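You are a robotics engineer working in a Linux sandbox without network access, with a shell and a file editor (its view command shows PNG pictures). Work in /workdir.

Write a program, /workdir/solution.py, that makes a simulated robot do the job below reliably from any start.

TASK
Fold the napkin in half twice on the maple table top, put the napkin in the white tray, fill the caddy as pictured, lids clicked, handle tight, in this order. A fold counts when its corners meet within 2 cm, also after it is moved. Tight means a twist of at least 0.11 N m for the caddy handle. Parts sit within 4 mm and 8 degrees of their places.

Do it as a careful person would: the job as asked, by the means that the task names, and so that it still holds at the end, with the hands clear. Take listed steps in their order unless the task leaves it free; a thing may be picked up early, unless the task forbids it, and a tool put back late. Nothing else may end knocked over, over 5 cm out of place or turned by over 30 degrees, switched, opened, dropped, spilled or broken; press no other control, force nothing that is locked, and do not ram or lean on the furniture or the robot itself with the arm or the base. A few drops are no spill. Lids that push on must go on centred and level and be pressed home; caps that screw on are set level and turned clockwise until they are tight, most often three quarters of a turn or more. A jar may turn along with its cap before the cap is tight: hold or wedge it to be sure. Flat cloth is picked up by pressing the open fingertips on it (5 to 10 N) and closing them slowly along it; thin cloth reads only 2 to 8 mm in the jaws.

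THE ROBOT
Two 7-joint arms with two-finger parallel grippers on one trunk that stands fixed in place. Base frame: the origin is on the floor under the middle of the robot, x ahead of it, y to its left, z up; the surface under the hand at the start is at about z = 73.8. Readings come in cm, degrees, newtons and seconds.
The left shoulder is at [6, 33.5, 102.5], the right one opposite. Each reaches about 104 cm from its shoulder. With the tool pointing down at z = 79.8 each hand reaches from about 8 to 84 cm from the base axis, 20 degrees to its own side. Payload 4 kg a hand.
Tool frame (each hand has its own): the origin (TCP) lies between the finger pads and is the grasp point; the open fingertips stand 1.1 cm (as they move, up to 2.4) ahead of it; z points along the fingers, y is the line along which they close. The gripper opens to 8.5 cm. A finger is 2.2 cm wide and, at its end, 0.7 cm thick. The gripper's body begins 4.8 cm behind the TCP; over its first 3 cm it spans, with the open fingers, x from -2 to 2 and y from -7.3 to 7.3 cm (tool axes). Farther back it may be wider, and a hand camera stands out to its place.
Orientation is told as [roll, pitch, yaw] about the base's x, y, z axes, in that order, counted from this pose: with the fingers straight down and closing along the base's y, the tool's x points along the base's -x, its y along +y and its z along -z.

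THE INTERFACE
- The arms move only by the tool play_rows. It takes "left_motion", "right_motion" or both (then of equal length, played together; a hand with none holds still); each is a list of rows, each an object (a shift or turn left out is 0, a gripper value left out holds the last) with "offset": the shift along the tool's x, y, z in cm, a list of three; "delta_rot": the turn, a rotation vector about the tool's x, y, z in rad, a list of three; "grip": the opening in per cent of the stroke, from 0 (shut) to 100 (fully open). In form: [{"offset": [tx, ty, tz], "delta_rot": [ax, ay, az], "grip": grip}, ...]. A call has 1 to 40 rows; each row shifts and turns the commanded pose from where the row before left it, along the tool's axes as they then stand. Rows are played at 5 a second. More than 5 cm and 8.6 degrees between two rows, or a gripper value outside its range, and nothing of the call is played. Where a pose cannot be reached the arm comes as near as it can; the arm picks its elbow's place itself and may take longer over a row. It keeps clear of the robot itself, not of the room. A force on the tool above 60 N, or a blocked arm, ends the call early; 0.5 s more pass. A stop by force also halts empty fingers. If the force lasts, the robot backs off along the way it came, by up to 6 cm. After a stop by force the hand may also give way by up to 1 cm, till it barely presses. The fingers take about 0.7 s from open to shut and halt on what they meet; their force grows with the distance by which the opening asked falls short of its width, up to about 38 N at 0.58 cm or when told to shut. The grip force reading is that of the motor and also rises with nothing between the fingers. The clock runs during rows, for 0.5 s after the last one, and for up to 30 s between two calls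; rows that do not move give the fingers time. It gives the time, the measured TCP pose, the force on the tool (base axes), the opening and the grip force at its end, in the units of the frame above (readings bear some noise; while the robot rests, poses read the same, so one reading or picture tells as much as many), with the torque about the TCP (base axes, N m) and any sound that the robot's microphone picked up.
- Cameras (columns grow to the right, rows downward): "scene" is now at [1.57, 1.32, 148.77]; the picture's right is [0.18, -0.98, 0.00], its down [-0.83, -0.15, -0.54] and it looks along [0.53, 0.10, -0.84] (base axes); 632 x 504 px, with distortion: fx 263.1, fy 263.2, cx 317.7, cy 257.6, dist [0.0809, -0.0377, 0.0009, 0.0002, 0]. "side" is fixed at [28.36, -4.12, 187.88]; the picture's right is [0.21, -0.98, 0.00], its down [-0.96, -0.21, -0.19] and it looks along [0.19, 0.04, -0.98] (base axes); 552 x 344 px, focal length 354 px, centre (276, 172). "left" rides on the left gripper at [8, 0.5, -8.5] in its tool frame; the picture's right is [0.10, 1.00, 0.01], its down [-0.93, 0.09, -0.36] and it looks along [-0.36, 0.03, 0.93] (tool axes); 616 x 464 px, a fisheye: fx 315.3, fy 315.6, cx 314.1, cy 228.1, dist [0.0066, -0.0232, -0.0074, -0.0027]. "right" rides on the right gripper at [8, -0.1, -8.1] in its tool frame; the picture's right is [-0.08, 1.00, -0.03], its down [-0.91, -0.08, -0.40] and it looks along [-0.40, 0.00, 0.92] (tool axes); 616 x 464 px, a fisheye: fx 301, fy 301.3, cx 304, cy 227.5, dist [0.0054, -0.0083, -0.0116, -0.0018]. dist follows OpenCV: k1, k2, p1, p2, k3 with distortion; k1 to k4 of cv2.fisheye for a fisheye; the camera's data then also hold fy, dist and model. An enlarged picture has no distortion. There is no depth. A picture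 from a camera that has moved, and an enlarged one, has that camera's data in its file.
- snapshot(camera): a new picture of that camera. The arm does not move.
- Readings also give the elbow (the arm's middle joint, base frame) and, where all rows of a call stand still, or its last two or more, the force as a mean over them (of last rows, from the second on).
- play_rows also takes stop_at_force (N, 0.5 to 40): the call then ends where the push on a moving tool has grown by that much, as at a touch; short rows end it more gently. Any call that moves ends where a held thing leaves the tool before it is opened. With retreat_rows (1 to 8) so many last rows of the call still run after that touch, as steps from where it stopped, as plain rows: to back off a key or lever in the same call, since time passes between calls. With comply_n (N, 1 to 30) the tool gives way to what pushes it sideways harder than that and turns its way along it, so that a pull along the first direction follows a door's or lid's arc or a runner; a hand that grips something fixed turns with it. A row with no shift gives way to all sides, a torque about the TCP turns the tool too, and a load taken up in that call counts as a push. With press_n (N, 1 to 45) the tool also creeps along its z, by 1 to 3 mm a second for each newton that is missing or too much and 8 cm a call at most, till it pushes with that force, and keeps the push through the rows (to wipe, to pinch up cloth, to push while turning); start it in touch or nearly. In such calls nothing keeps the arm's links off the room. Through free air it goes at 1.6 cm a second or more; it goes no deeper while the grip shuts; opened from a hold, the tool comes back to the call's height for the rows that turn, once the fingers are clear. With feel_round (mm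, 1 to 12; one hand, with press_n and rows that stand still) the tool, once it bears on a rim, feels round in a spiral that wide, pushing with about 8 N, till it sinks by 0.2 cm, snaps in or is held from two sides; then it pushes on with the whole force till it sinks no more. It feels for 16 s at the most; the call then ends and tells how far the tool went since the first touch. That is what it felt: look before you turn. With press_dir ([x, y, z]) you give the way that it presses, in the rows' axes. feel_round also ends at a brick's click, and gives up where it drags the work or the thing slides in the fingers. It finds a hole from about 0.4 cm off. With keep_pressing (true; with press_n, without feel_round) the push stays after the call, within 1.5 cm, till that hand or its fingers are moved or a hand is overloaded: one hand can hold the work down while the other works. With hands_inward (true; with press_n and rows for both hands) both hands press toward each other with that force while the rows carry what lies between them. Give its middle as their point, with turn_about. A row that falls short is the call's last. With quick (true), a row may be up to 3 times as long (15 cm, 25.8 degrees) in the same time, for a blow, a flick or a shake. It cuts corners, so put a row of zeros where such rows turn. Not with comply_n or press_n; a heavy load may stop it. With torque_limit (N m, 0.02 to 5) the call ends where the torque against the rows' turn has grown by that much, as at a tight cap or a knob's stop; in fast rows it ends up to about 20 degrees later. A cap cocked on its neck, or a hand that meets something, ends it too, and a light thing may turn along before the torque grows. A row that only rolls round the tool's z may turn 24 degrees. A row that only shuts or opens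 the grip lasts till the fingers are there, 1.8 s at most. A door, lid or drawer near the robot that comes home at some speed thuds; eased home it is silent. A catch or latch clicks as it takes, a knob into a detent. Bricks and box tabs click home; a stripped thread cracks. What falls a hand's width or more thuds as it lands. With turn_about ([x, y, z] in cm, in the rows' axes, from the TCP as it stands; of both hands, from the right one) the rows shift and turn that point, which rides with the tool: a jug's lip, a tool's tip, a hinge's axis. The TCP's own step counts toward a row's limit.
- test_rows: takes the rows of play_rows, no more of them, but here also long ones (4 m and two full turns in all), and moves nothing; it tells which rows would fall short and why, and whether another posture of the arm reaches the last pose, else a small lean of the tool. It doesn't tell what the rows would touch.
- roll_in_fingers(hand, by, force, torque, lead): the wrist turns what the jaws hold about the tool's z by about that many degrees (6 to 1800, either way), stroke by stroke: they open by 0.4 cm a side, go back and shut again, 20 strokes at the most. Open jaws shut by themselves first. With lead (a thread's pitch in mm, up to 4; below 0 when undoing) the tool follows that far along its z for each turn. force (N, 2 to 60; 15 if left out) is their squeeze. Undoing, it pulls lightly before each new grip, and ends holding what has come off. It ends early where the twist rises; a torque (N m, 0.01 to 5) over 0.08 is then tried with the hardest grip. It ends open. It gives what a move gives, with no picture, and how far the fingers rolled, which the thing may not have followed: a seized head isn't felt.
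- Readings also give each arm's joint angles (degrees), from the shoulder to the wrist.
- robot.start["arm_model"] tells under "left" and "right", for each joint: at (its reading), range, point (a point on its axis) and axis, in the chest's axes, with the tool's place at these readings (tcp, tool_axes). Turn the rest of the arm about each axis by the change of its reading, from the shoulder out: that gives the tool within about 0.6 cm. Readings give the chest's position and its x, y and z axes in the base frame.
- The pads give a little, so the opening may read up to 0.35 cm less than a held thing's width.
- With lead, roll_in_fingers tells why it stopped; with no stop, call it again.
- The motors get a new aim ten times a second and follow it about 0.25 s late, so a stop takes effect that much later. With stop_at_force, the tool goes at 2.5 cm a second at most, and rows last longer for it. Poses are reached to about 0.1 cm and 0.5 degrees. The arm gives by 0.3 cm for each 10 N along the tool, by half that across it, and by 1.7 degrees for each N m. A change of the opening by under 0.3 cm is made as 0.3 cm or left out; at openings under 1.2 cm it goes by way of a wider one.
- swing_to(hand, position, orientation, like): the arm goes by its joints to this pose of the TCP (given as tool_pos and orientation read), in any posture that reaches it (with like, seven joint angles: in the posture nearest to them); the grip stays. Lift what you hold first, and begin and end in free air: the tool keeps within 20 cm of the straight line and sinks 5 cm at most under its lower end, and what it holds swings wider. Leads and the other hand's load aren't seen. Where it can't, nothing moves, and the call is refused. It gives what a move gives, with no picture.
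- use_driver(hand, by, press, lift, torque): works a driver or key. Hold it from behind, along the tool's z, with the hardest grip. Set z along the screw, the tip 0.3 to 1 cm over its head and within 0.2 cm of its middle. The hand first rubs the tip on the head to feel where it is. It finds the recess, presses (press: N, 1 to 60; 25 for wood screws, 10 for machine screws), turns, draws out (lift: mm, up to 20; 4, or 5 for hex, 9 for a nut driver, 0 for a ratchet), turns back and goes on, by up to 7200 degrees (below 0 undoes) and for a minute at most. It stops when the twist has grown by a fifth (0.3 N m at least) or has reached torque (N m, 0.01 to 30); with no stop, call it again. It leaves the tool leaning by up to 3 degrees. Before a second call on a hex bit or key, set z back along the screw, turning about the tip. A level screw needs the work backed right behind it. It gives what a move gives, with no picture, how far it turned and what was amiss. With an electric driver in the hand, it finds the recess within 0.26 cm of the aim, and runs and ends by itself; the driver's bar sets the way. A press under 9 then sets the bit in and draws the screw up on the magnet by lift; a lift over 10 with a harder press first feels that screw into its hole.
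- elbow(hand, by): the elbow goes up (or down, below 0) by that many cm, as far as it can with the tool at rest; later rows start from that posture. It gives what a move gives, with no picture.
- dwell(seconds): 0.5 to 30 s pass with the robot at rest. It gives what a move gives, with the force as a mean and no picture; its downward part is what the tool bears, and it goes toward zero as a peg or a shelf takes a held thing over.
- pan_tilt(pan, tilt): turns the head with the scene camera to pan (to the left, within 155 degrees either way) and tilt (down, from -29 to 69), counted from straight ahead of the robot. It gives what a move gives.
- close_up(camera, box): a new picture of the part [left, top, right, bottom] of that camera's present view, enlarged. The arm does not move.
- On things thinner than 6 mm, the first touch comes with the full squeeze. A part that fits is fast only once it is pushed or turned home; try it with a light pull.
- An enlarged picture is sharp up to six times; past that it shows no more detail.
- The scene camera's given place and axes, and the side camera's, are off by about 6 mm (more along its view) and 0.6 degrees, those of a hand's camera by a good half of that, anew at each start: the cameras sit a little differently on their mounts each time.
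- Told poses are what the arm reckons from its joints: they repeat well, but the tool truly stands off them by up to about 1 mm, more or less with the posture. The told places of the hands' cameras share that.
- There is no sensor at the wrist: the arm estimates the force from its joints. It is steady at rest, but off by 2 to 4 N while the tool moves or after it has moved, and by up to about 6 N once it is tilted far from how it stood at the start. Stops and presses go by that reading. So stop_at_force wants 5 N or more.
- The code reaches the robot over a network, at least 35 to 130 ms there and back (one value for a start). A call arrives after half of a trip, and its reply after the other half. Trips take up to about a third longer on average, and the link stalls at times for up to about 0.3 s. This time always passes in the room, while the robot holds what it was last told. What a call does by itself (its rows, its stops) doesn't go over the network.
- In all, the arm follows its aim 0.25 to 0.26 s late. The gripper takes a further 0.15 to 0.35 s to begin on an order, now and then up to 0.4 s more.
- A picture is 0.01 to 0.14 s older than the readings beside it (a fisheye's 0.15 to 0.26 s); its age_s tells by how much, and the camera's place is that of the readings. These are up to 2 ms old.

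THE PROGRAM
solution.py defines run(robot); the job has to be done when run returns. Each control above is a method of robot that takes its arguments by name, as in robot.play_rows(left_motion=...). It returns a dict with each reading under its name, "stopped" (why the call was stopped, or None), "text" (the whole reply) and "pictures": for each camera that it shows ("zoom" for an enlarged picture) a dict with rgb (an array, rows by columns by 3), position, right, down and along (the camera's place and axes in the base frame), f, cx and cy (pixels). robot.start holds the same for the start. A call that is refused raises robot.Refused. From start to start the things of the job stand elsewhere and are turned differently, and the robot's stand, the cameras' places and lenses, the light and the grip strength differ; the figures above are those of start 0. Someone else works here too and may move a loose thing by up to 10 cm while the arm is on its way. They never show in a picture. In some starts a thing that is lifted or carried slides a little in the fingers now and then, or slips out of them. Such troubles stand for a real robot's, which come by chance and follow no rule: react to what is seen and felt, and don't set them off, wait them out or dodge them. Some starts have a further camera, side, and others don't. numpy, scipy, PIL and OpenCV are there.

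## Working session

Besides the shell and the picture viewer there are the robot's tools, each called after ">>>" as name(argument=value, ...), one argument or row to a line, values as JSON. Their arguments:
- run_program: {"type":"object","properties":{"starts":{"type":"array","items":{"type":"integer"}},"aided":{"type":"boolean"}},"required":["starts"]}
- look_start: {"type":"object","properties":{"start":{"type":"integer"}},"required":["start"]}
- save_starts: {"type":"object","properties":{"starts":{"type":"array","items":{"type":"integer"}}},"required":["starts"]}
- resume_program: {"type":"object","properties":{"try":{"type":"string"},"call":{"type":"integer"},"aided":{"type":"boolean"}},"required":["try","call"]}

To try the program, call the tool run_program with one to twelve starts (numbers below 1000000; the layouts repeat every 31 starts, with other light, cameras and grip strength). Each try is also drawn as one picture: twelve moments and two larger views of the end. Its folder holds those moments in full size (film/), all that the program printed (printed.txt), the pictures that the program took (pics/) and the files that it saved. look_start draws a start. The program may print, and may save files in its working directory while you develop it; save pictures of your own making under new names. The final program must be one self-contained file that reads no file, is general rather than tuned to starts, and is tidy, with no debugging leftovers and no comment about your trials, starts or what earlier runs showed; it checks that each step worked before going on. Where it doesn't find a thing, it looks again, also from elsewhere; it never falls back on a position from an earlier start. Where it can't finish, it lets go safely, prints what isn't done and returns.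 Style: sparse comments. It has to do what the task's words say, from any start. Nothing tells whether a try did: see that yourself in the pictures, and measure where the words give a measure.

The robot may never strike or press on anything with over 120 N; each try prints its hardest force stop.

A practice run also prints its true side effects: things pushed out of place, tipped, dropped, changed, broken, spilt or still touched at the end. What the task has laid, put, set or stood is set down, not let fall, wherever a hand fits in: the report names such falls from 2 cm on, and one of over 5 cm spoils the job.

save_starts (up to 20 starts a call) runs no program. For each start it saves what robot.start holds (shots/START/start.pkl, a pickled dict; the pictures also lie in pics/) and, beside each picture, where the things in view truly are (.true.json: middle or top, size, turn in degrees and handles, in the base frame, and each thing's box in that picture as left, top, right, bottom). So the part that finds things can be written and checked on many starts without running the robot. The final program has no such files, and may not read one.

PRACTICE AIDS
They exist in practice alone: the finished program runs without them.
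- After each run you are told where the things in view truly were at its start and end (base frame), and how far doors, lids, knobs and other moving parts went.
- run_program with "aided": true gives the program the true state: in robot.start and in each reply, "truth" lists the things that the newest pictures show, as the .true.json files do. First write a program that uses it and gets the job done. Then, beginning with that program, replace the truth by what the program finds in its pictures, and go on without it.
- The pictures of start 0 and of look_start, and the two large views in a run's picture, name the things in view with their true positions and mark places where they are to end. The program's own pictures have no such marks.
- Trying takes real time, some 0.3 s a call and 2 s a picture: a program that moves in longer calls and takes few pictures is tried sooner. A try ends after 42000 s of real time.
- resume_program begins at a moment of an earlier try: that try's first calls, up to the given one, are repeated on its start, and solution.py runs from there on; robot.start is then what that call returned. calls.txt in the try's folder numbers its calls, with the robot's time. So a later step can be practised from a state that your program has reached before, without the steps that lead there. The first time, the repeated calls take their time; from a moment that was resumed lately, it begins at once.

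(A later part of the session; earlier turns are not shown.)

```bash
cd /workdir && cat src/h_cloth.py && cat dev/devlib.py dev/t3.py dev/t4.py dev/s.sh dev/l.sh dev/last.py dev/pv.py dev/mk.sh
```

```text
NAPKIN, CHECK, HEM = 32., 1.165, 0.855

Corner = collections.namedtuple('Corner', 'xy yaw score plain')
Packet = collections.namedtuple('Packet', 'hem yaw length depth area')
Border = collections.namedtuple('Border', 'xy yaw plainness')


def standard(values):
    values = values - values.mean(-1, keepdims=True)
    return values / (np.linalg.norm(values, axis=-1, keepdims=True) + 1e-9)


class Cloth(Photo):
    """The checked napkin as a picture shows it."""

    def __init__(self, site, view, middle, half):
        self.table = table = site.table
        self.eye = view.eye
        self.view = view  # DEV
        super().__init__(view, middle, half, site.level(0.2), 0.15)
        self.blue = -self.tint.real - self.tint.imag
        open_top = table.in_view(view, self.xy, table.z, 5) & ~self.covered(view, table.z, site.posts(['napkin', 'tray']))
        open_top &= self.rgb.max(2) > 25
        checks = open_top & (self.blue > 0.2) & (hue_gap(self.tint, 'blue') < 35)
        checks = self.reshaped(self.reshaped(checks, cv2.MORPH_OPEN, 0.15), cv2.MORPH_CLOSE, 1.1)
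        near = ndimage.distance_transform_edt(~self.largest(checks)) * self.cell
        bare = ~self.covered(view, table.z, site.posts(['napkin'])) & ~site.in_tray(self.xy, 0.)
        bare &= table.local(self.xy)[..., 0] > -0.5
        pale = table.woodiness(self.tint) < 0.5
        self.mask = self.largest(self.reshaped(open_top & pale & (near <= 1.9 * bare), cv2.MORPH_OPEN, 0.3))
        self.spots = self.xy[self.mask]
        self.area = len(self.spots) * self.cell ** 2

    def reshaped(self, mask, operation, radius):
        return cv2.morphologyEx(mask.astype(np.uint8), operation, self.disc(radius)) > 0

    @staticmethod
    def largest(mask):
        labels, count = ndimage.label(mask)
        return labels == 1 + np.argmax(np.bincount(labels.ravel(), minlength=2)[1:])

    def covered(self, view, z, posts):
        """The cells that these posts hide."""
        mask = np.zeros((self.n, self.n), np.uint8)
        for *xy, radius, top in posts:
            ends = self.to_cells([xy, view.eye[:2] + (xy - view.eye[:2]) * (view.eye[2] - z) / (view.eye[2] - z - top)])
            cv2.line(mask, *np.round(ends).astype(int).tolist(), 1, int(2 * radius / self.cell) + 2)
        return mask > 0

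    def pick(self, raster, places):
        cells = (places - complex(*self.origin)) / self.cell + (0.5 + 0.5j)
        return raster[cells.imag.astype(int).clip(0, self.n - 1), cells.real.astype(int).clip(0, self.n - 1)]

    def corners(self):
        """The napkin's own corners that lie flat and free. Their edges run along yaw and yaw + 90 degrees."""
        steps = HEM + (np.arange(-2, 9) + 0.5) * CHECK / 3
        patch = np.add.outer(steps, 1j * steps).ravel()
        patch = patch[np.abs(patch) < 4.3]
        around = np.r_[steps - 0.5j, 1j * steps - 0.5]
        first, second = ((-1) ** ((part(patch) - HEM) // CHECK) for part in (np.real, np.imag))
        patterns = standard(np.array([first + second, first - second]))
        share = self.mean(self.mask, 2.5)
        rim = self.reshaped(self.mask, cv2.MORPH_DILATE, 0.7) & (share > 0.14) & (share < 0.33)
        places, yaws = self.xy[rim] @ [1, 1j], np.arange(0, 360, 4)
        scores = np.zeros((self.n, self.n))
        kinds = np.zeros((self.n, self.n), int)
        trials = []
        for spin in np.exp(1j * np.radians(yaws)):
            inner, outer = (np.add.outer(places, offsets * spin) for offsets in (patch, around))
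            shape = self.pick(self.mask, inner).mean(1) ** 2 * (1 - self.pick(self.mask, outer).mean(1))
            trials += list(np.abs(patterns @ standard(self.pick(self.blue, inner)).T) * shape)
        scores[rim], kinds[rim] = np.max(trials, 0), np.argmax(trials, 0)
        return [Corner(xy, yaws[kinds[cell] // 2], score, kinds[cell] % 2 == 0)
                for xy, cell, score in self.peaks(scores, 0.7, 4, 3.)]

    def near_corners(self):
        """The two corners of a whole hem that lies stretched out nearest to the robot, or none."""
        pairs = [(a, b) for a, b in itertools.permutations(self.corners, 2)
                 if a.plain != b.plain and 22 < norm(a.xy - b.xy) < NAPKIN + 1.5
                 and abs(wrap(heading(b.xy - a.xy) - a.yaw)) < 30 and abs(wrap(heading(a.xy - b.xy) - b.yaw - 90)) < 30]
        return min(pairs, key=lambda pair: self.table.local(pair[0].xy + pair[1].xy)[0], default=())

    def footprint(self):
        """The spots that are cloth even if the heap stands up and hides the table behind it."""
        sight = self.spots - self.eye[:2]
        return self.spots[self.read(self.mask, self.spots + 2.2 * sight / (self.eye[2] - self.table.z)) > 0.5]

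    def border(self):
        """Points a centimetre apart, anticlockwise round the cloth, and how plainly each lies on a flat, straight hem."""
        line = max(cv2.findContours(self.mask.astype(np.uint8), cv2.RETR_EXTERNAL, cv2.CHAIN_APPROX_NONE)[0], key=len)
        line = ndimage.gaussian_filter1d(self.to_xy(line[::-1, 0]), 2, axis=0, mode='wrap') @ [1, 1j]
        walked = np.cumsum(np.abs(line - np.roll(line, 1)))
        line = np.interp(np.arange(1, walked[-1]), walked, line)
        chords = np.roll(line, -3) - np.roll(line, 3)
        window = np.add.outer(np.arange(-7.5, 8), 1j * np.arange(1, 9)).ravel() * CHECK / 4
        blue = standard(self.pick(self.blue, line[:, None] + np.outer(chords / np.abs(chords), window)))
        waves = [np.abs(blue @ np.exp(1j * np.pi * part(window) / CHECK)) for part in (np.real, np.imag)]
        plainness = 2 * np.min(waves, 0) / np.sqrt(len(window)) * np.interp(np.abs(chords), [5.5, 5.85], [0, 1])
        return Border(np.c_[line.real, line.imag], np.degrees(np.angle(chords)), plainness)

    def locate(self, corner, goal):
        """Count checks from a corner to a point of the cloth: its place, and how clear the checks were on the way."""
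        axes = way(corner.yaw + np.array([0, 90])).T
        steps = np.linspace(-2, 2, 17) * CHECK
        window = np.stack(np.meshgrid(steps, steps), -1).reshape(-1, 2)
        weights = np.outer(np.hanning(17), np.hanning(17)).ravel() / 64
        place = corner.xy + goal @ axes
        for _ in range(4):
            spots = np.linspace(corner.xy + 2.5 * axes.sum(0), place, 40)[:, None] + window
            blue = self.read(self.blue, spots)
            blue -= (blue @ weights)[:, None]
            blue /= np.sqrt(blue ** 2 @ weights + 1e-6)[:, None]
            carrier = 1j * np.exp(-1j * np.pi * ((spots - corner.xy) @ axes.T - HEM) / CHECK)
            waves = np.einsum('nm,nmk->nk', blue * weights, carrier)
            slip = np.unwrap(np.angle(waves * np.sign(waves[0].real)), axis=0)[-1] * CHECK / np.pi
            place = corner.xy + (goal - slip) @ axes
        return place, np.abs(waves).min() / 0.45

    def packet(self, facing):
        """The folded cloth as a rectangle that faces about this way. The hem is its near side, from left to right."""
        yaw = facing + wrap(cv2.minAreaRect(self.spots.astype(np.float32))[2] - facing, 90)
        ahead, aside = (self.spots @ way(yaw + np.array([0, 90]))).T
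        hem = []
        for side in (1, -1):
            near = ahead[side * aside > (side * aside).max() - 4].min()
            hem.append(spun((near, side * (side * aside[ahead < near + 4]).max()), yaw))
        depths = [np.ptp(ahead[np.abs(aside - middle) < 1]) for middle in np.percentile(aside, [15, 30, 50, 70, 85])]
        return Packet(np.array(hem), heading(hem[0] - hem[1]) - 90, norm(hem[0] - hem[1]), np.median(depths), self.area)

    def posts(self):
        """The heap as upright cylinders, highest in its middle."""
        depth = (ndimage.distance_transform_edt(self.mask) * self.cell)[::8, ::8]
        keep = (depth > 0.5) & ((depth < 2) | (np.indices(depth.shape) % 2 == 0).all(0))
        return [(*xy, min(d, 2.), min(1 + d, 4.5)) for xy, d in zip(self.xy[::8, ::8][keep], depth[keep])]


# ---- dev helpers ----
import time, pickle, os, re
_LOG = open('log.txt', 'w', buffering=1)
np.set_printoptions(precision=2, suppress=True, linewidth=200)
def log(*a): _LOG.write(' '.join(map(str,a))+'\n')
def print(*a): log('PRINT',*a)
class Spy:
    def __init__(s, robot):
        s._r = robot; s.Refused = robot.Refused; s.n = 0; s.t0 = time.time(); s.truth = {}
        s.resumed = None
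        s.start = robot.start
        if 'arm_model' not in robot.start or robot.start.get('time_s', 1) > 0:
            k = int(re.search(r'start(\d+)', os.getcwd()).group(1))
            s.start = pickle.load(open(f'/workdir/dev/starts/{k}.pkl', 'rb')); s.resumed = robot.start
        else:
            k = int(re.search(r'start(\d+)', os.getcwd()).group(1))
            pickle.dump(dict(robot.start), open(f'/workdir/dev/starts/{k}.pkl', 'wb'))
        s.k = k
        for t in (s.start.get('truth') or []) + (robot.start.get('truth') or []): s.truth[t['name']] = t
    def __getattr__(s, name):
        def f(**kw):
            t = time.time(); s.n += 1
            try: o = getattr(s._r, name)(**kw)
            except s.Refused as e:
                log(f'  #{s.n} {name} REFUSED {e}'); raise
            for th in o.get('truth') or []: s.truth[th['name']] = th
            hs = [h for h in ('left', 'right') if h + '_motion' in kw or kw.get('hand') == h]
            ex = ' '.join(f"{h[0].upper()} {o[h+'_tool_pos']} {o[h+'_orientation']} F{o[h+'_force']} g{o[h+'_finger_gap']} j{[round(x) for x in o[h+'_joint angles']]}" for h in hs if h + '_tool_pos' in o)
            opt = {k: v for k, v in kw.items() if 'motion' not in k and k not in ('hand', 'position', 'orientation', 'like')}
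            log(f"  #{s.n} {name} {opt or ''} r{time.time()-t:.1f} t{o.get('time_s','')} {ex} {(o.get('stopped') or '')[:150]}")
            return o
        return f
def dev_bot(robot):
    global SPY
    SPY = Spy(robot); bot = Bot(SPY)
    if SPY.resumed is not None:
        bot.state.update(SPY.resumed)
        if 'left_tool_pos' not in SPY.resumed: bot.wait(0.5)
        bot.look('scene')
    return bot
def nap(tag=''):
    n = SPY.truth.get('napkin')
    if n: log('NAP', tag, n['own_corners'], 'open', n['lies_open'], 'top', n['top_z'], {k: v for k, v in n.items() if k not in ('own_corners', 'lies_open', 'top_z', 'box', 'name', 'corners')})
    return n and np.array(n['own_corners'])

def checkpoint(site,tag):
    """state for resume_program"""
    b=site.bot; plain=lambda s:s and tuple(s)
    d=dict(errors=b.errors,whites=b.whites,wood=b.wood,table=dict(site.table.__dict__),caddy=plain(site.caddy),tray=plain(site.tray),parts={n:tuple(p) for n,p in site.parts.items()},
           fitted=site.fitted,ahead=site.ahead,arm=site.arm.name,heap=site.heap,n=SPY.n)
    pickle.dump(d,open(f'state_{tag}.pkl','wb'))
def restore(site,path):
    d=pickle.load(open(path,'rb')); b=site.bot
    b.errors,b.whites,b.wood=d['errors'],d['whites'],d['wood']; site.table=Table.__new__(Table); site.table.__dict__.update(d['table'])
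    site.caddy,site.tray=Sighting(*d['caddy']),Sighting(*d['tray']); site.parts={n:Sighting(*p) for n,p in d['parts'].items()}
    site.fitted,site.ahead,site.arm,site.heap=d['fitted'],d['ahead'],getattr(b,d['arm']),d['heap']; SPY.n+=d['n']
def check(site):
    T=SPY.truth
    nm=lambda n:'caddy handle' if n[1]=='wooden' else n[1]+(' sprinkle shaker' if n[0]=='shaker' else ' shaker lid')
    if T: log('CHECK z %.2f'%(site.table.z-T['maple table top']['top'][2]),len(site.parts),np.array([norm(p.xy-T[nm(n)]['centre'][:2]) for n,p in site.parts.items() if nm(n) in T]))
def guarded(f):
    def run(robot):
        try: f(dev_bot(robot))
        except Exception:
            import traceback; log(traceback.format_exc())
    return run
SHOTS=[0]
def snapshot(site):
    """table-aligned top view with mask outline and corners"""
    tb,c=site.table,site.cloth; k=0.14
    S,Tt=np.meshgrid(np.arange(42,-4,-k),np.arange(80,20,-k),indexing='ij')
    xy=tb.corner+S[...,None]*tb.inward+Tt[...,None]*tb.leftward
    im=c.view.sample(np.dstack([xy,np.full(S.shape,tb.z+.2)])).copy()
    m=c.read(c.mask,xy)>0.5; im[m&~ndimage.binary_erosion(m)]=(0,255,0)
    px=lambda p:tuple(int(v) for v in ((np.array([42,80])-tb.local(p))/k)[::-1])
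    for q in c.corners: cv2.circle(im,px(q.xy),7,(255,0,0),1)
    n=SPY.truth.get('napkin')
    if n:
        cs=np.array(n['own_corners'])
        for i,p in enumerate(cs): cv2.putText(im,str(i),px(p),0,0.45,(255,255,0),1)
        D=np.linalg.norm(cs[:,None]-cs,axis=2)
        log('NAP',SHOTS[0],'call',SPY.n,n['lies_open'],*((' '.join('%.1f,%.1f,%.1f'%(*tb.local(p),p[2]-tb.z) for p in cs),'near',np.sort(D,1)[:,1].round(1),'spread %.1f'%D.max()) if np.sort(D,1)[:,1].max()<6 else ()))
    cv2.imwrite(f'pics/9{SHOTS[0]:02d}.png',im[:,:,::-1]); checkpoint(site,SHOTS[0]); SHOTS[0]+=1
def resumed(bot,run,tag):
    site=Site(bot); restore(site,f'/workdir/runs/{run}/state_{tag}.pkl'); site.survey(); SHOTS[0]=10*(tag//10+1)
    return site,Folder(Picker(site))
def hanging(site,tag='HANG',arms=None):
    if not SPY.truth: return
    b=site.bot; tb=site.table; m=np.mean([a.tip for a in arms or b.arms],0); keep(b.zoom('scene',m-7*UP,16))
    log(tag,' '.join('%.1f,%.1f,%.1f'%(*(tb.local(p)-tb.local(m)),p[2]-m[2]) for p in np.array(SPY.truth['napkin']['own_corners'])))

import json
P={}
def params(**d):
    q=json.load(open('/workdir/dev/queue.json')); P.update(d)
    if q: P.update(q[0]); log('PARAMS',q[0]); json.dump(q[1:],open('/workdir/dev/queue.json','w'))
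KEPT=[0]
def keep(view,flip=False):
    cv2.imwrite(f'pics/k{KEPT[0]:02d}.png',view.rgb[::-1,::-1,::-1] if flip else view.rgb[:,:,::-1]); KEPT[0]+=1
def lag(site):
    if not P.get('lag'): return
    b=site.bot; b.wait(0.5); c=np.array(SPY.truth['napkin']['own_corners']); log(' lag',np.linalg.norm(c-b.right.tip,axis=1).round(1),b.left.gap,b.right.gap)
def lag2(site,tag=''):
    b=site.bot; b.wait(0.5); c=site.table.local(np.array(SPY.truth['napkin']['own_corners']))
    log(' ',tag,'len %.1f lag %.1f %.1f across %.1f %.1f s %.1f %.1f mid %.1f'%(c[0,1]-c[1,1],c[3,1]-c[0,1],c[1,1]-c[2,1],c[3,0]-c[0,0],c[2,0]-c[1,0],c[0,0],c[1,0],c[:,1].mean()-site.table.local(b.right.tip)[1]),b.left.gap,b.right.gap)
def ridge(site):
    if SPY.truth: keep(site.bot.zoom('scene',(site.bot.left.tip+site.bot.right.tip)/2,14))
def corners(site,tag=''):
    if not SPY.truth: return
    site.bot.look('scene'); tb=site.table
    log(' ',tag,' '.join('%.1f,%.1f,%.1f'%(*tb.local(p),p[2]-tb.z) for p in np.array(SPY.truth['napkin']['own_corners'])),'g',site.bot.left.gap,site.bot.right.gap,'call',SPY.n)
@guarded
def run(bot):
    site=Site(bot)
    site.explore(); site.feel_table(); site.calibrate(); check(site); snapshot(site)
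    F=Folder(Picker(site)); log('lane',F.lane())
    F.fold_once(); F.fold_again(); F.into_tray()
@guarded
def run(bot):
    params(run='061_start25',tag=6,arms='LR')
    site,F=resumed(bot,P['run'],P['tag']); tb=site.table; L,R=bot.arms; D=F.draper
    old=F.place_for; F.place_for=lambda k,a: old(k,a if k is Tower else [x for x in bot.arms if x.name[0].upper() in P['arms']])
    try: F.fold_away()
    finally: keep(bot.zoom('scene',at(site.tray.xy,tb.z),14))
#!/bin/bash
cd /workdir; for d in $(ls runs | tail -${1:-1}); do echo $d; grep -v "^  #" runs/$d/log.txt | cut -c1-200; grep -E "press_n|REFUSED|stopped" runs/$d/log.txt | cut -c1-170; done; date
#!/bin/bash
# l.sh run from to : log lines without pictures
cd /workdir; d=${1:-$(ls runs | tail -1)}; [ "$d" = . ] && d=$(ls runs | tail -1)
awk -v a=${2:-0} -v b=${3:-99999} '/^  #/{n=substr($1,2)+0} n>=a&&n<=b' runs/$d/log.txt | grep -v -E "snapshot|close_up" | sed -E 's/play_rows //; s/ r[0-9.]+ / /; s/, /,/g; s/^ +//' | cut -c1-${4:-230}
# last.py cols width n [runs back]: montage of pictures saved by keep() and snapshot() in the newest runs
import sys,os
ds=sorted(os.listdir('/workdir/runs'))[-int(sys.argv[3]):]
os.system(f'python3 /workdir/dev/pv.py {sys.argv[1]} {sys.argv[2]} '+' '.join(d+':'+(sys.argv[4] if len(sys.argv)>4 else 'k,9') for d in ds))
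# pv.py cols width run:idx,idx run:idx ... -> pics/m.png  (idx = file-name prefix)
import sys,glob,cv2,numpy as np
cols,w=int(sys.argv[1]),int(sys.argv[2]); ims=[]
for a in sys.argv[3:]:
    d,ix=a.split(':')
    for i in ix.split(','):
        for f in sorted(glob.glob(f'/workdir/runs/{d}/pics/{i}*.png' if i!='9' else f'/workdir/runs/{d}/pics/9??.png')):
            im=cv2.imread(f); im=cv2.resize(im,(w,int(w*im.shape[0]/im.shape[1])),interpolation=cv2.INTER_AREA)
            cv2.putText(im,f.split('/')[-3][9:]+' '+f.split('/')[-1][:-4],(3,12),0,0.45,(0,255,0)); ims.append(im)
h=max(i.shape[0] for i in ims); ims=[np.pad(i,((0,h-i.shape[0]),(0,0),(0,0))) for i in ims]
while len(ims)%cols: ims.append(ims[0]*0)
cv2.imwrite('/workdir/pics/m.png',np.vstack([np.hstack(ims[i:i+cols]) for i in range(0,len(ims),cols)]))
#!/bin/bash
# mk.sh exp.py : library + dev helpers + experiment -> solution.py
cd /workdir; cat src/*.py dev/devlib.py "$@" > solution.py; python3 -m py_compile solution.py
```

```bash
cd /workdir && cat src/b_robot.py src/e_site.py
```

```text
STROKE = 8.5
UPPER_ARM, FOREARM, WRIST = 42.1, 31.5, 30.95
STRETCH = 72.


class Arm:
    """Readings and kinematics of one arm."""

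    def __init__(self, bot, name, model):
        self.bot, self.name = bot, name
        self.side = 1 if name == 'left' else -1
        pivots = np.array(model['point']) + bot.state['chest position']
        self.shoulder = at(pivots[0], pivots[1][2])

    def reading(self, key):
        return np.array(self.bot.state[f'{self.name}_{key}'], float)

    pos = property(lambda self: self.reading('tool_pos'))
    joints = property(lambda self: self.reading('joint angles'))
    force = property(lambda self: self.reading('force'))
    gap = property(lambda self: float(self.reading('finger_gap')))
    tip = property(lambda self: self.pos + self.axes[:, 2] * tip_reach(self.gap))
    other = property(lambda self: self.bot.right if self.side > 0 else self.bot.left)

    @property
    def axes(self):
        return Rotation.from_euler('xyz', self.reading('orientation'), degrees=True).as_matrix() @ TOOL_DOWN

    def stretch(self, pos, R):
        return norm(pos - WRIST * R[:, 2] - self.shoulder)

    def bearing(self, pos, R=TOOL_DOWN):
        return heading(at(pos, 0) - WRIST * R[:, 2] - self.shoulder)

    def roll_of(self, pos, R):
        """The wrist's roll at a pose, roughly; its stops lie near +-175 degrees."""
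        return wrap(yaw_and_lean(R)[0] - self.bearing(pos, R) - self.side * 174)

    def strain(self, pos, axes, yaws):
        """How awkward each of many poses is for the arm."""
        wrists = pos - WRIST * axes[..., 2] - self.shoulder
        stretch = np.linalg.norm(wrists, axis=-1)
        bearing = np.arctan2(wrists[..., 1], wrists[..., 0])
        roll = np.abs(wrap(yaws - np.degrees(bearing) - self.side * 174))
        crook = np.arccos(np.clip((stretch ** 2 + FOREARM ** 2 - UPPER_ARM ** 2) / (2 * stretch * FOREARM), -1, 1))
        slope = np.arcsin(wrists[..., 2] / stretch) - crook
        forearm = np.stack([np.cos(slope) * np.cos(bearing), np.cos(slope) * np.sin(bearing), np.sin(slope)], -1)
        bend = np.degrees(np.arccos(np.clip((forearm * axes[..., 2]).sum(-1), -1, 1)))
        return (5 * np.maximum(0, stretch - 70) + 60 * np.maximum(0, stretch - STRETCH)
                + 6 * np.maximum(0, 32 - stretch) + 60 * np.maximum(0, 26 - stretch)
                + 2 * np.maximum(0, roll - 130) + 0.03 * roll + 6 * np.maximum(0, bend - 108))

    def within_reach(self, pos, R):
        """The nearest pose on the same level that the arm reaches."""
        wrist = pos - WRIST * R[:, 2] - self.shoulder
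        far = norm(wrist[:2])
        return pos - at(unit(wrist[:2]) * max(0., far - np.sqrt(STRETCH ** 2 - wrist[2] ** 2)), 0)

    def path(self, pos, R=None, start=None, speed=4.5, rows=None):
        """Poses on a straight line, the wrist rolling the way round that its stops allow."""
        p0, R0 = start or (self.pos, self.axes)
        pos, R = np.asarray(pos, float), R0 if R is None else R
        (yaw0, lean0), (yaw1, lean1) = yaw_and_lean(R0), yaw_and_lean(R)
        roll0 = self.roll_of(p0, R0)
        if angle_between(R0, self.axes) < 20:
            roll0 += 360 * round((-self.side * self.joints[6] - roll0) / 360)
        swung = wrap(self.bearing(pos, R) - self.bearing(p0, R0))
        sweep = wrap(yaw1 - yaw0)
        roll1 = roll0 + sweep - swung
        if abs(roll1) > 180 and abs(sweep) > 2:
            sweep -= 360 * np.sign(roll1)
        swing = norm(lean1 - lean0)
        least = int(np.ceil(max(1, norm(pos - p0) / speed, np.hypot(abs(sweep) + 0.4 * swing, swing) / 8)))
        n = max(least, rows or 0)
        return [(p0 + (pos - p0) * s, tool(yaw0 + sweep * s, lean0 + (lean1 - lean0) * s))
                for s in np.arange(1, n + 1) / n]

    def rows(self, poses, gaps=None):
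        p0, R0 = self.pos, self.axes
        rows = []
        for i, (p, R) in enumerate(poses):
            rows.append({'offset': (R0.T @ (p - p0)).tolist(), 'delta_rot': rotvec(R0.T @ R).tolist()})
            if gaps is not None:
                rows[-1]['grip'] = float(np.clip(100 * np.broadcast_to(gaps, len(poses))[i] / STROKE, 0, 100))
            p0, R0 = p, R
        return rows

    def play(self, rows, **options):
        return self.bot.play({self: rows}, **options)

    def move(self, pos, R=None, gap=None, speed=4.5, settle=0, **options):
        poses = self.path(pos, R, speed=speed)
        return self.play(self.rows(poses + poses[-1:] * settle, gap), **options)

    def shift(self, by, **options):
        return self.move(self.pos + by, **options)

    def grip(self, gap):
        return self.play([{'grip': float(np.clip(100 * gap / STROKE, 0, 100))}])

    def raise_elbow(self):
        if abs(self.joints[2]) > 12:
            with contextlib.suppress(self.bot.robot.Refused):
                self.bot.call('elbow', hand=self.name, by=25)

    def swing(self, pos, R):
        """Go to a pose by the joints, into the posture with the elbow up."""
        angles = Rotation.from_matrix(R @ TOOL_DOWN).as_euler('xyz', degrees=True)
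        posture = [-self.side * self.bearing(pos, R), 30, 0, 70, 0, 80, -self.side * self.roll_of(pos, R)]
        self.bot.call('swing_to', hand=self.name, position=pos.tolist(), orientation=angles.tolist(), like=posture)


class Bot:
    """The robot's controls with its latest readings."""

    def __init__(self, robot):
        self.robot = robot
        self.state = dict(robot.start)
        self.left, self.right = self.arms = [Arm(self, n, robot.start['arm_model'][n]) for n in ('left', 'right')]
        self.views = {name: View(p) for name, p in robot.start['pictures'].items()}
        self.mounts = {a.name: (a.axes.T @ (self.views[a.name].eye - a.pos), self.views[a.name].axes @ a.axes)
                       for a in self.arms}
        self.errors = {camera: np.zeros(6) for camera in self.views}
        self.whites = {camera: 0j for camera in self.views}
        self.wood = 0j
        self.clicks = 0

    def call(self, control, **arguments):
        reply = getattr(self.robot, control)(**arguments)
        self.state.update(reply)
        self.clicks += bool(re.search(r'heard.*(snap|click)', reply.get('text') or ''))
        return reply

    def play(self, motions, **options):
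        """Play rows of one or both arms; gives why they were stopped, or None."""
        count = max(len(rows) for rows in motions.values())
        for first in range(0, count, 40):
            parts = {f'{arm.name}_motion': (rows + [{}] * (count - len(rows)))[first:first + 40]
                     for arm, rows in motions.items()}
            stopped = self.call('play_rows', **parts, **options)['stopped']
            if stopped:
                return stopped
        return None

    def move_both(self, goals, speed=4.5, gap=None, **options):
        n = max(len(arm.path(*goal, speed=speed)) for arm, goal in goals.items())
        return self.play({arm: arm.rows(arm.path(*goal, rows=n), gap) for arm, goal in goals.items()}, **options)

    def wait(self, seconds):
        self.call('dwell', seconds=seconds)

    def look(self, camera):
        self.views[camera] = View(self.call('snapshot', camera=camera)['pictures'][camera])
        return self.corrected(camera, self.views[camera])

    def corrected(self, camera, view):
        view = view.remounted(self.errors[camera], self.lens(camera).axes)
        view.white, view.wood = self.whites[camera], self.wood
        return view

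    def lens(self, camera):
        """The camera's present geometry as told, without taking a picture."""
        view = copy.copy(self.views[camera])
        if camera in self.mounts:
            arm = getattr(self, camera)
            view.eye, view.axes = arm.pos + arm.axes @ self.mounts[camera][0], self.mounts[camera][1] @ arm.axes.T
        return view

    def enlarge(self, camera, middle, share):
        size = self.views[camera].size
        half = size * share / 2
        middle = np.clip(middle, half, size - half)
        box = [int(round(v)) for v in (*(middle - half), *(middle + half))]
        return self.corrected(camera, View(self.call('close_up', camera=camera, box=box)['pictures']['zoom']))

    def zoom(self, camera, point, radius):
        lens = self.lens(camera)
        offset = np.asarray(point) - lens.eye
        depth = norm(offset) if camera in self.mounts else (offset @ lens.axes[2]) ** 2 / norm(offset)
        share = np.clip(2 * lens.focal[0] * np.arctan(radius / depth) / lens.size[1], 1 / 6, 0.9)
        return self.enlarge(camera, lens.project(point), share)

    def panorama(self):
        whole, share = self.look('scene'), 0.27
        middles = np.array(list(itertools.product((-1.5, -0.5, 0.5, 1.5), (0.5, -0.5)))) * 0.88 * share * whole.size
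        return stitch(whole, [self.enlarge('scene', whole.centre + middle, share) for middle in middles])


ROUGH_TABLE_HEIGHT = 74.
STAND_FRONT = 17.
HANDLE, UPRIGHT = ('handle', 'wooden'), ('knob', 'wooden')
RADII = {'handle': HANDLE_RADIUS, 'knob': HANDLE_RADIUS, 'shaker': SHAKER_RADIUS, 'lid': LID_RADIUS}
HEIGHTS = {'handle': 2 * HANDLE_RADIUS, 'knob': HANDLE_LENGTH, 'shaker': SHAKER_HEIGHT, 'lid': LID_HEIGHT}
FINDERS = {'shaker': find_shakers, 'lid': find_lids}

Stance = collections.namedtuple('Stance', 'cost pos axes')


def hand_balls(gap):
    """The hand as balls in the tool frame: x, y, z and radius."""
    reach, pad = tip_reach(gap), gap / 2
    finger = [(x, pad + 0.4 + 0.1 * z, reach - z, 0.45) for x in (-0.7, 0.7) for z in (0.45, 1.3, 2.2)]
    finger += [(0, pad + 0.8, reach - 3.4, 1.1), (0, pad + 1.5, reach - 5.2, 1.6), (0, 3.2 + pad / 2, -6.3, 2.)]
    half = np.array(finger + [(0, 1.6, -6.6, 2.)])
    body = [(0, 0, -12, 4.3), (0, 0, -18, 4.8), (0, 0, -24, 4.8), (0, 0, -30, 5.5), (-4.8, 0, -12.5, 2.2)]
    camera = [(8.6, 0, -9.7, 2.2), (6, 0, -12, 1.5), (5.5, 0, -18, 4.2)]
    return np.vstack([half, half * [1, -1, 1, 1], body, camera])


def part_posts(kind, xy, yaw):
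    steps = (-3.4, 0, 3.4) if kind == 'handle' else (0,)
    return [(*(xy + s * way(yaw)), RADII[kind] + 0.3 * bool(s), HEIGHTS[kind]) for s in steps]


def tilted(yaws, tilts):
    """All these yaws with all these leans about the line along which the fingers close."""
    yaws, tilts = (np.ravel(v).astype(float) for v in np.meshgrid(yaws, tilts))
    return yaws, (way(yaws) * tilts).T


class Site:
    """What stands where on the table, and how the hands get about between it."""

    def __init__(self, bot):
        self.bot = bot
        self.ahead = bot.state['head pan, tilt'][0]
        self.table = self.caddy = self.tray = self.cloth = self.scene = self.arm = self.stood_at = None
        self.heap = []
        self.parts = {}
        self.fitted = {}

    def level(self, height):
        return self.table.z + height

    def well(self, colour):
        return self.caddy.xy + spun(WELLS[colour], self.caddy.yaw)

    def in_tray(self, xy, margin):
        return np.abs((xy - self.tray.xy) @ way(self.tray.yaw + np.array([0, 90]))).max(-1) < TRAY_HALF + margin

    def posts(self, skip=()):
        """Everything on the table as upright cylinders: x, y, radius and height."""
        posts = [post for name, part in self.parts.items() if name not in skip
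                 for post in part_posts(name[0], part.xy, part.yaw)]
        posts += [(*(self.caddy.xy if name == HANDLE else self.well(name[1])), RADII[name[0]], top)
                  for name, top in self.fitted.items() if name not in skip]
        if 'caddy' not in skip:
            posts += [(*(self.caddy.xy + spun(offset, self.caddy.yaw)), 1.7, CADDY_HEIGHT)
                      for offset in itertools.product(np.linspace(-5.1, 5.1, 5), repeat=2)]
        if 'tray' not in skip:
            rim = Outline.square(TRAY_HALF - 0.6, 0.3, 14).placed(self.tray.xy, self.tray.yaw)
            posts += [(p.real, p.imag, 0.8, TRAY_HEIGHT) for p in rim.points]
        if 'napkin' not in skip:
            posts += self.heap
        return np.array(posts)

    def room(self, centres, radii, skip=()):
        """The distance from each ball to the nearest thing on the table."""
        heights = centres[..., 2] - self.table.z
        room = np.full(heights.shape, 30.)
        posts = self.posts(skip)
        flat = centres.reshape(-1, 3)[:, :2]
        posts = posts[np.all((posts[:, :2] > flat.min(0) - 10) & (posts[:, :2] < flat.max(0) + 10), axis=1)]
        for x, y, radius, top in posts:
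            aside, above = np.hypot(centres[..., 0] - x, centres[..., 1] - y) - radius, heights - top
            room = np.minimum(room, np.hypot(np.maximum(aside, 0), np.maximum(above, 0))
                              + np.minimum(np.maximum(aside, above), 0))
        for foot, yaw in self.table.boards:
            behind, across = ((centres[..., :2] - foot) @ way(yaw + a) for a in (0, 90))
            beyond = np.array([(BOARD_SLOPE * heights - behind - 0.5) * 0.89, behind - BOARD_FOOT,
                               np.abs(across) - BOARD_HALF - 0.5, heights - BOARD_HEIGHT])
            room = np.minimum(room, np.linalg.norm(np.maximum(beyond, 0), axis=0) + np.minimum(beyond.max(0), 0))
        return room - radii

    def clearance(self, pos, axes, gap, skip=(), load=()):
        """The room that the hand and its load have at each of many poses."""
        balls = np.vstack([hand_balls(gap), *load])
        centres = pos[:, None] + np.einsum('nij,mj->nmi', axes, balls[:, :3])
        in_channel = np.clip(np.minimum(-self.table.local(centres)[..., 0], centres[..., 0] - STAND_FRONT), 0, None)
        over_table = np.hypot(np.maximum(centres[..., 2] - self.table.z, 0), in_channel) - balls[:, 3]
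        over_table = np.where(balls[:, 2] < -4, over_table, 30)
        return np.minimum(self.room(centres, balls[:, 3], skip), over_table).min(1)

    def stances(self, arm, point, depth, yaws, leans, gap, skip=(), best_lean=0.):
        """Poses that have the point this deep along the fingers, each with a cost for strain and lack of room."""
        axes = tool(yaws, leans)
        pos = point - axes[..., 2] * depth
        room = self.clearance(pos, axes, gap, skip)
        cost = (arm.strain(pos, axes, yaws) + 0.6 * np.linalg.norm(leans - best_lean, axis=1)
                + 80 * np.maximum(0, 0.5 - room) + 5 * np.maximum(0, 2 - room))
        return [Stance(*stance) for stance in zip(cost, pos, axes)]

    def stance(self, *arguments, **options):
        return min(self.stances(*arguments, **options), key=lambda stance: stance.cost)

    def route(self, arm, pos, R, gap=None, skip=(), load=()):
        """Poses that lead up, across and down to a pose, no higher than the things between demand."""
        widest = max(arm.gap, gap or 0)
        for z in min(arm.pos[2], pos[2]) + np.arange(0, 42, 1.5):
            first = arm.within_reach(at(arm.pos, max(z, arm.pos[2])), arm.axes)
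            last = arm.within_reach(at(pos, max(z, pos[2])), R)
            across = arm.path(last, R, start=(first, arm.axes), speed=1.5)
            room = self.clearance(*map(np.array, zip(*across)), widest, skip, load)
            if room.min() > 1:
                break
        poses = arm.path(first) if norm(first - arm.pos) > 0.1 else []
        poses += poses[-1:] + arm.path(last, R, start=(first, arm.axes), speed=3.5 if len(load) else 4.5)
        return poses + (poses[-1:] + arm.path(pos, R, start=poses[-1]) if norm(last - pos) > 0.1 else [])

    def travel(self, arm, pos, R, gap=None, skip=(), load=()):
        for _ in range(2):
            poses = self.route(arm, pos, R, gap, skip, load)
            stopped = arm.play(arm.rows(poses + poses[-1:] * 2, gap))
            if stopped and len(load):
                raise Trouble(stopped)
            if norm(arm.pos - pos) < 0.8 and angle_between(arm.axes, R) < 2.5:
                return
            blocked = norm(arm.force) > 9
            self.unwind(arm, pos, R)
            if blocked:
                break
        raise Trouble(f'the {arm.name} hand does not reach its place')

    def unwind(self, arm, pos, R):
        """Take up a fresh posture high above a pose."""
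        arm.move(arm.within_reach(at(arm.pos, max(arm.pos[2], self.level(30))), arm.axes))
        try:
            arm.swing(arm.within_reach(at(pos, max(pos[2], self.level(34))), R), R)
        except self.bot.robot.Refused:
            pass

    def parking(self, arm):
        bearing = arm.side * 38 + self.ahead * (1.5 if arm.side * self.ahead > 0 else 0.5)
        return at(arm.shoulder[:2] + 35 * way(bearing), ROUGH_TABLE_HEIGHT + 33), tool(bearing + 180)

    def park(self, *arms):
        """Take the hands out of the head camera's view."""
        motions = {}
        for arm in arms or self.bot.arms:
            pos, R = self.parking(arm)
            if norm(arm.pos - pos) > 2:
                motions[arm] = arm.rows(self.route(arm, pos, R) if self.tray else arm.path(pos, R))
        if motions:
            self.bot.play(motions)
        for arm in motions:
            if arm.joints[5] < 0 or arm.joints[1] < -10 or norm(arm.pos - self.parking(arm)[0]) > 5:
                self.unwind(arm, *self.parking(arm))

    def explore(self):
        """Find the table, the caddy and the tray, turning the head where they are not in view."""
        straight = self.ahead
        for pan in (0, -30, 30, -60, 60):
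            self.ahead = straight + pan
            self.park()
            self.bot.call('pan_tilt', pan=self.ahead, tilt=53)
            self.scene = view = self.bot.panorama()
            self.bot.whites['scene'] = view.white = white_of(view.rgb)
            self.table = Table(view, ROUGH_TABLE_HEIGHT)
            self.bot.wood = view.wood = self.table.wood
            if self.take_stock():
                self.arm = min(self.bot.arms, key=lambda arm: norm(self.caddy.xy - arm.shoulder[:2]) + 8 * arm.side)
                return
        raise Trouble('the caddy and the tray are not to be seen')

    def survey(self):
        self.park()
        self.scene = self.bot.panorama()
        self.take_stock()

    def take_stock(self):
        view, table = self.scene, self.table
        caddy = find_caddy(view, table.spot(28, 35), 42, self.level(CADDY_HEIGHT), table.in_view) or self.caddy
        tray = find_tray(view, table.spot(28, 70), 48, self.level(TRAY_HEIGHT), table.in_view) or self.tray
        if not (caddy and tray):
            return False
        known = self.parts.get(HANDLE)
        handle = known and find_handle(view, known.xy, 2, self.level(HANDLE_RADIUS), within(known.xy, 2))
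        self.caddy, self.tray = caddy, tray
        self.parts = {HANDLE: handle._replace(score=known.score)} if handle and known.score > 0.5 else {}
        self.add_sightings(view, table.spot(28, table.local(caddy.xy)[1] + 10), 42)
        self.cloth = Cloth(self, view, table.spot(24, table.local(tray.xy)[1] - 18), 44)
        self.heap = self.cloth.posts()
        return True

    def look_at_cloth(self, middle):
        self.cloth = Cloth(self, self.bot.zoom('scene', at(middle, self.table.z), 22), middle, 30)
        self.heap = self.cloth.posts()
        if self.cloth.area < 20:
            raise Trouble('the napkin is not to be seen')

    def add_sightings(self, view, middle, half):
        """Note the parts in a picture that are not yet known."""
        def wanted(*names):
            return not any(name in self.parts or name in self.fitted for name in names)

        for kind, find in FINDERS.items():
            seen = by_colour(find(view, middle, half, self.level(HEIGHTS[kind]), self.unclaimed))
            self.parts.update({(kind, colour): part for colour, part in seen.items() if wanted((kind, colour))})
        if wanted(HANDLE, UPRIGHT):
            seen = {HANDLE: find_handle(view, middle, half, self.level(HANDLE_RADIUS), self.off_tray)}
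            if self.stood_at is not None:
                seen[UPRIGHT] = find_upright_handle(view, self.stood_at, 12, self.level(HANDLE_LENGTH))
            name = max(seen, key=lambda name: seen[name].score if seen[name] else 0)
            if seen[name]:
                self.parts[name] = seen[name]

    def unclaimed(self, view, xy, z):
        """Which places on a level are in view and do not show a thing that is known already."""
        free = self.table.in_view(view, xy, z)
        claims = [(self.caddy.xy, CADDY_HALF, CADDY_HEIGHT), (self.tray.xy, TRAY_HALF, TRAY_HEIGHT)]
        claims += [(part.xy, 1.7, height) for name, part in self.parts.items() if name != HANDLE
                   for height in np.arange(HEIGHTS[name[0]], 0, -1.4)]
        claims += [(self.well(name[1]), 1.7, height) for name, top in self.fitted.items() if name != HANDLE
                   for height in (top, top - 2)]
        for middle, radius, height in claims:
            seen_at = view.eye[:2] + (middle - view.eye[:2]) * (view.eye[2] - z) / (view.eye[2] - self.level(height))
            free &= np.linalg.norm(xy - seen_at, axis=-1) > radius
        return free & (self.table.local(xy)[..., 1] < self.table.local(self.tray.xy)[1] + 5)

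    def off_tray(self, view, xy, z):
        """A strip of wood between the tray and the napkin can look like the handle."""
        return self.unclaimed(view, xy, z) & ~self.in_tray(xy, 4.)

    def bareness(self, spots, radius):
        """The share of bare wood round each spot."""
        photo = Photo(self.scene, self.caddy.xy, 45, self.table.z, 0.25)
        return photo.read(photo.mean(np.abs(photo.tint - self.table.wood) < 0.16, radius), spots)

    def feel_table(self):
        """Find the table's height by touching a bare spot beside the caddy."""
        arm, table = self.arm, self.table
        spots = Plan(self.caddy.xy, 30, 1.5).xy
        bare = self.bareness(spots, 4.5)
        room = np.minimum(self.room(np.dstack([spots, np.full(bare.shape, table.z)]), 0.), table.local(spots).min(2))
        worth = (60 * bare + 3 * np.minimum(room, 7) - 0.1 * np.linalg.norm(spots - table.spot(16, 36), axis=2)
                 - np.maximum(0, np.abs(np.linalg.norm(spots - arm.shoulder[:2], axis=2) - 50) - 16))
        spot = spots[np.unravel_index(worth.argmax(), worth.shape)]
        _, pos, R = self.stance(arm, at(spot, table.z), tip_reach(0), *tilted(range(0, 360, 15), [0]), 0)
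        self.travel(arm, pos + 9 * UP, R, 0)
        arm.move(pos + 4 * UP, R)
        if not arm.move(pos - 4 * UP, R, speed=0.4, stop_at_force=6):
            raise Trouble('the table top was not felt')
        table.z = arm.tip[2]
        arm.shift(5 * UP)

    def landmarks(self, view):
        """Where a picture shows the rings and the round parts."""
        marks = {}
        caddy = find_caddy(view, self.caddy.xy, 12, self.level(CADDY_HEIGHT), within(self.caddy.xy, 3))
        for colour in WELLS if caddy else ():
            marks['ring', colour] = snap(view, RING, caddy.xy + spun(WELLS[colour], caddy.yaw), 0,
                                         self.level(CADDY_HEIGHT), 0.2, turns=False)
        for name, part in self.parts.items():
            top = self.level(HEIGHTS[name[0]])
            if name != HANDLE and view.sees(at(part.xy, top), 40):
                for seen in FINDERS[name[0]](view, part.xy, 6, top, within(part.xy, 2.5))[:1]:
                    marks[name] = seen[:3]
        return {name: view.project(at(xy, self.level(HEIGHTS.get(name[0], CADDY_HEIGHT))))
                for name, (xy, _, share) in marks.items() if share > 0.7}

    def calibrate(self):
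        """Look at the caddy from several sides and find how the cameras truly sit on their mounts."""
        arm, bot = self.arm, self.bot
        crowd = np.mean([self.caddy.xy] + [part.xy for part in self.parts.values()], axis=0)
        shots = [(0, self.scene, self.landmarks(self.scene))]
        for roll, height, share in ((-100, 20, 0.6), (-40, 11, 0.), (20, 22, 1.), (100, 13, 0.2)):
            point = at(self.caddy.xy + share * (crowd - self.caddy.xy), self.level(height))
            outward = arm.bearing(point)
            yaws, tilts = np.meshgrid(outward + 180 + roll + np.array([-15, 0, 15]), np.arange(0, 31, 5))
            _, pos, R = self.stance(arm, point, 0, yaws.ravel(), np.outer(tilts, way(outward)), STROKE)
            self.travel(arm, pos, R, STROKE)
            view = bot.look(arm.name)
            if len(shots) == 1:
                bot.whites[arm.name] = view.white = self.cast_of(view)
            shots.append((1, view, self.landmarks(view)))
        errors = adjust_mounts(shots, self.caddy, self.parts, self.table.z)
        bot.errors['scene'], bot.errors[arm.name] = errors
        self.scene = self.scene.remounted(errors[0], self.scene.axes)
        self.table = Table(self.scene, self.table.z)
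        self.take_stock()

    def cast_of(self, view):
        """A camera's colour cast, from how it shows the bare wood."""
        photo = Photo(self.scene, view.eye, 14, self.table.z, 0.5)
        rgb = view.sample(photo.points(self.table.z))
        shades = tint(rgb[(np.abs(photo.tint - self.table.wood) < 0.1) & (rgb.max(2) < 250) & (rgb.max(2) > 70)])
        return np.median(shades.real) + 1j * np.median(shades.imag) - self.table.wood if len(shades) else 0j


def within(middle, radius):
    return lambda view, xy, z: np.linalg.norm(xy - middle[:2], axis=-1) < radius


def adjust_mounts(shots, caddy, parts, table):
    """The mounting errors of the head's and the hand's camera that make all pictures agree."""
    names = [name for name in parts if name != HANDLE]

    def misses(guess):
        places = {('ring', colour): at(guess[12:14] + spun(well, guess[14]), table + CADDY_HEIGHT)
                  for colour, well in WELLS.items()}
        places.update({name: at(xy, table + HEIGHTS[name[0]]) for name, xy in zip(names, guess[15:].reshape(-1, 2))})
        result = [guess[:12] / np.repeat([0.7, 0.6, 0.4, 0.35], 3)]
        for camera, view, marks in shots:
            view = view.remounted(guess[6 * camera:6 * camera + 6], view.axes)
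            result += [(view.project(places[name]) - pixel) / 0.6 for name, pixel in marks.items()]
        return np.concatenate(result)

    guess = np.concatenate([np.zeros(12), caddy.xy, [caddy.yaw]] + [parts[name].xy for name in names])
    for loss in ('soft_l1', 'cauchy'):
        guess = optimize.least_squares(misses, guess, loss=loss, f_scale=2.5).x
    log('calib', guess[:12], 'rms', np.sqrt(np.mean(misses(guess)[12:] ** 2)) * 0.6, [len(s[2]) for s in shots])  # DEV
    return guess[:6], guess[6:12]
```

```bash
cd /workdir && cat src/a_geom.py | sed -n 1,180p; dev/l.sh 076_start25 0 9999 260 | tail -22
```

```text
"""Fold the napkin twice, lay it in the tray, then assemble the sprinkle caddy."""
import collections
import contextlib
import copy
import functools
import itertools
import re

import cv2
import numpy as np
from scipy import ndimage, optimize
from scipy.spatial.transform import Rotation

UP = np.array([0., 0., 1.])
TOOL_DOWN = np.diag([-1., 1., -1.])


class Trouble(Exception):
    """A step did not work out."""


def norm(v):
    return float(np.linalg.norm(v))


def unit(v):
    return np.asarray(v, float) / max(norm(v), 1e-9)


def wrap(angle, period=360.):
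    return (angle + period / 2) % period - period / 2


def heading(v):
    return float(np.degrees(np.arctan2(v[1], v[0])))


def way(angle):
    return np.array([np.cos(np.radians(angle)), np.sin(np.radians(angle))])


def spun(offset, yaw):
    return offset[0] * way(yaw) + offset[1] * way(yaw + 90)


def perp(v):
    return np.array([-v[1], v[0]])


def at(xy, z):
    return np.array([xy[0], xy[1], z], float)


def turn(axis, angle):
    return Rotation.from_rotvec(unit(axis) * np.radians(angle)).as_matrix()


def rotvec(R):
    return Rotation.from_matrix(R).as_rotvec()


def angle_between(Ra, Rb):
    return float(np.degrees(norm(rotvec(Ra.T @ Rb))))


def tool(yaw, lean=(0., 0.)):
    """Tool axes: turned by yaw, then the fingers swung from straight down toward lean (degrees)."""
    swing = Rotation.from_rotvec(np.radians(lean) @ [[0, -1, 0], [1, 0, 0]])
    return (swing * Rotation.from_rotvec(np.multiply.outer(np.radians(yaw), UP))).as_matrix() @ TOOL_DOWN


def yaw_and_lean(R):
    lean = unit(R[:2, 2]) * np.degrees(np.arccos(np.clip(-R[2, 2], -1, 1)))
    upright = turn([lean[1], -lean[0], 0.], -norm(lean)) @ R
    return heading(-upright[:, 0]), lean


def tip_reach(gap):
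    """How far the fingertips stand ahead of the TCP at this opening."""
    return float(np.interp(gap, [0, 2.1, 3.2, 4.2, 5.3, 6.4, 8.5], [2.35, 2.34, 2.28, 2.18, 1.98, 1.71, 1.05]))


class View:
    """A picture with its camera model."""

    def __init__(self, picture):
        self.rgb = np.ascontiguousarray(picture['rgb'])
        self.eye = np.array(picture['position'], float)
        u, _, vt = np.linalg.svd(np.array([picture['right'], picture['down'], picture['along']], float))
        self.axes = u @ vt
        self.focal = np.array([picture['f'], picture.get('fy', picture['f'])], float)
        self.centre = np.array([picture['cx'], picture['cy']], float) - 0.5
        self.model = picture.get('model')
        self.dist = picture.get('dist')
        self.size = np.array(self.rgb.shape[1::-1])
        self.white = self.wood = 0j

    def remounted(self, error, frame):
        """The same picture from a camera shifted (cm) and turned (degrees) along the rows of frame."""
        view = copy.copy(self)
        view.eye = self.eye + error[:3] @ frame
        view.axes = self.axes @ Rotation.from_rotvec(np.radians(error[3:]) @ frame).as_matrix().T
        return view

    def _bend(self, theta):
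        return theta * (1 + sum(k * theta ** (2 * i + 2) for i, k in enumerate(self.dist)))

    def project(self, points):
        c = (np.asarray(points, float) - self.eye) @ self.axes.T
        if self.model == 'fisheye':
            r = np.maximum(np.hypot(c[..., 0], c[..., 1]), 1e-9)
            theta = np.arctan2(r, c[..., 2])
            xy = c[..., :2] * (np.where(theta < 1.05, self._bend(theta), 9.) / r)[..., None]
        else:
            xy = c[..., :2] / np.maximum(c[..., 2:], 1e-3)
            if self.dist is not None:
                k1, k2, p1, p2, k3 = self.dist
                x, y = xy[..., 0], xy[..., 1]
                r2 = np.minimum(x * x + y * y, 2.4)
                gain = 1 + k1 * r2 + k2 * r2 ** 2 + k3 * r2 ** 3
                xy = np.stack([x * gain + 2 * p1 * x * y + p2 * (r2 + 2 * x * x),
                               y * gain + p1 * (r2 + 2 * y * y) + 2 * p2 * x * y], -1)
        return xy * self.focal + self.centre

    def rays(self, pixels):
        xy = (np.asarray(pixels, float) - self.centre) / self.focal
        if self.model == 'fisheye':
            r = np.maximum(np.linalg.norm(xy, axis=-1, keepdims=True), 1e-9)
            table = np.linspace(0, 1.15, 300)
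            xy = xy / r * np.tan(np.interp(r, self._bend(table), table))
        elif self.dist is not None:
            xy = cv2.undistortPoints(xy.reshape(-1, 1, 2), np.eye(3), np.array(self.dist, float)).reshape(xy.shape)
        d = np.concatenate([xy, np.ones_like(xy[..., :1])], -1) @ self.axes
        return d / np.linalg.norm(d, axis=-1, keepdims=True)

    def on_plane(self, pixels, z):
        d = self.rays(pixels)
        return self.eye[:2] + d[..., :2] * (z - self.eye[2]) / np.minimum(d[..., 2:], -1e-3)

    def sees(self, points, margin=0):
        px = self.project(points)
        return np.all((px >= margin) & (px <= self.size - 1 - margin), axis=-1)

    def sample(self, points):
        """The picture's values at an array of points; zero outside the picture."""
        px = np.clip(self.project(points), -9, 9999).astype(np.float32)
        flat = px.ndim == 2
        px = px[None] if flat else px
        values = cv2.remap(self.rgb, px[..., 0], px[..., 1], cv2.INTER_LINEAR)
        return values[0] if flat else values


class Plan:
    """A square raster of the table seen from above: columns run along x, rows along y."""

    def __init__(self, middle, half, cell):
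        self.cell = cell
        self.n = int(round(2 * half / cell)) + 1
        self.origin = np.asarray(middle, float)[:2] - half
        steps = np.arange(self.n) * cell
        self.xy = np.stack(np.meshgrid(steps, steps), -1) + self.origin

    def points(self, z):
        return np.dstack([self.xy, np.broadcast_to(z, self.xy.shape[:2])])

    def to_xy(self, cells):
        return np.asarray(cells, float) * self.cell + self.origin

    def to_cells(self, xy):
        return (np.asarray(xy, float)[..., :2] - self.origin) / self.cell

    def read(self, raster, xy, outside=0.):
        cells = self.to_cells(xy)
        flat = cells.reshape(-1, 2)
        values = ndimage.map_coordinates(np.asarray(raster, np.float32), flat.T[::-1], order=1, cval=outside)
        return values.reshape(cells.shape[:-1])

    def disc(self, radius):
        k = 2 * max(1, int(round(radius / self.cell))) + 1
        return cv2.getStructuringElement(cv2.MORPH_ELLIPSE, (k, k))
File "solution.py",line 2477,in run
try: F.fold_away()
~~~~~~~~~~~^^
File "solution.py",line 2323,in fold_away
square = self.fold_again(self.fold_once(hold,place),place)
~~~~~~~~~~~~~~^^^^^^^^^^^^^
File "solution.py",line 2289,in fold_once
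draper.hang(side - 0.14 * skew,16.5)
~~~~~~~~~~~^^^^^^^^^^^^^^^^^^^^^^^^^^
File "solution.py",line 1853,in hang
self.carry(dict(height=low,span=max(0,start.span - 0.3)),speed=1)
~~~~~~~~~~^^^^^^^^^^^^^^^^^^^^^^^^^^^^^^^^^^^^^^^^^^^^^^^^^^^^^^^^^^
File "solution.py",line 1816,in carry
self.follow(poses)
~~~~~~~~~~~^^^^^^^
File "solution.py",line 1822,in follow
self.check_hold()
~~~~~~~~~~~~~~~^^
File "solution.py",line 1792,in check_hold
raise Slipped('the napkin slipped out of the fingers')
<run_path>.Slipped: the napkin slipped out of the fingers
```

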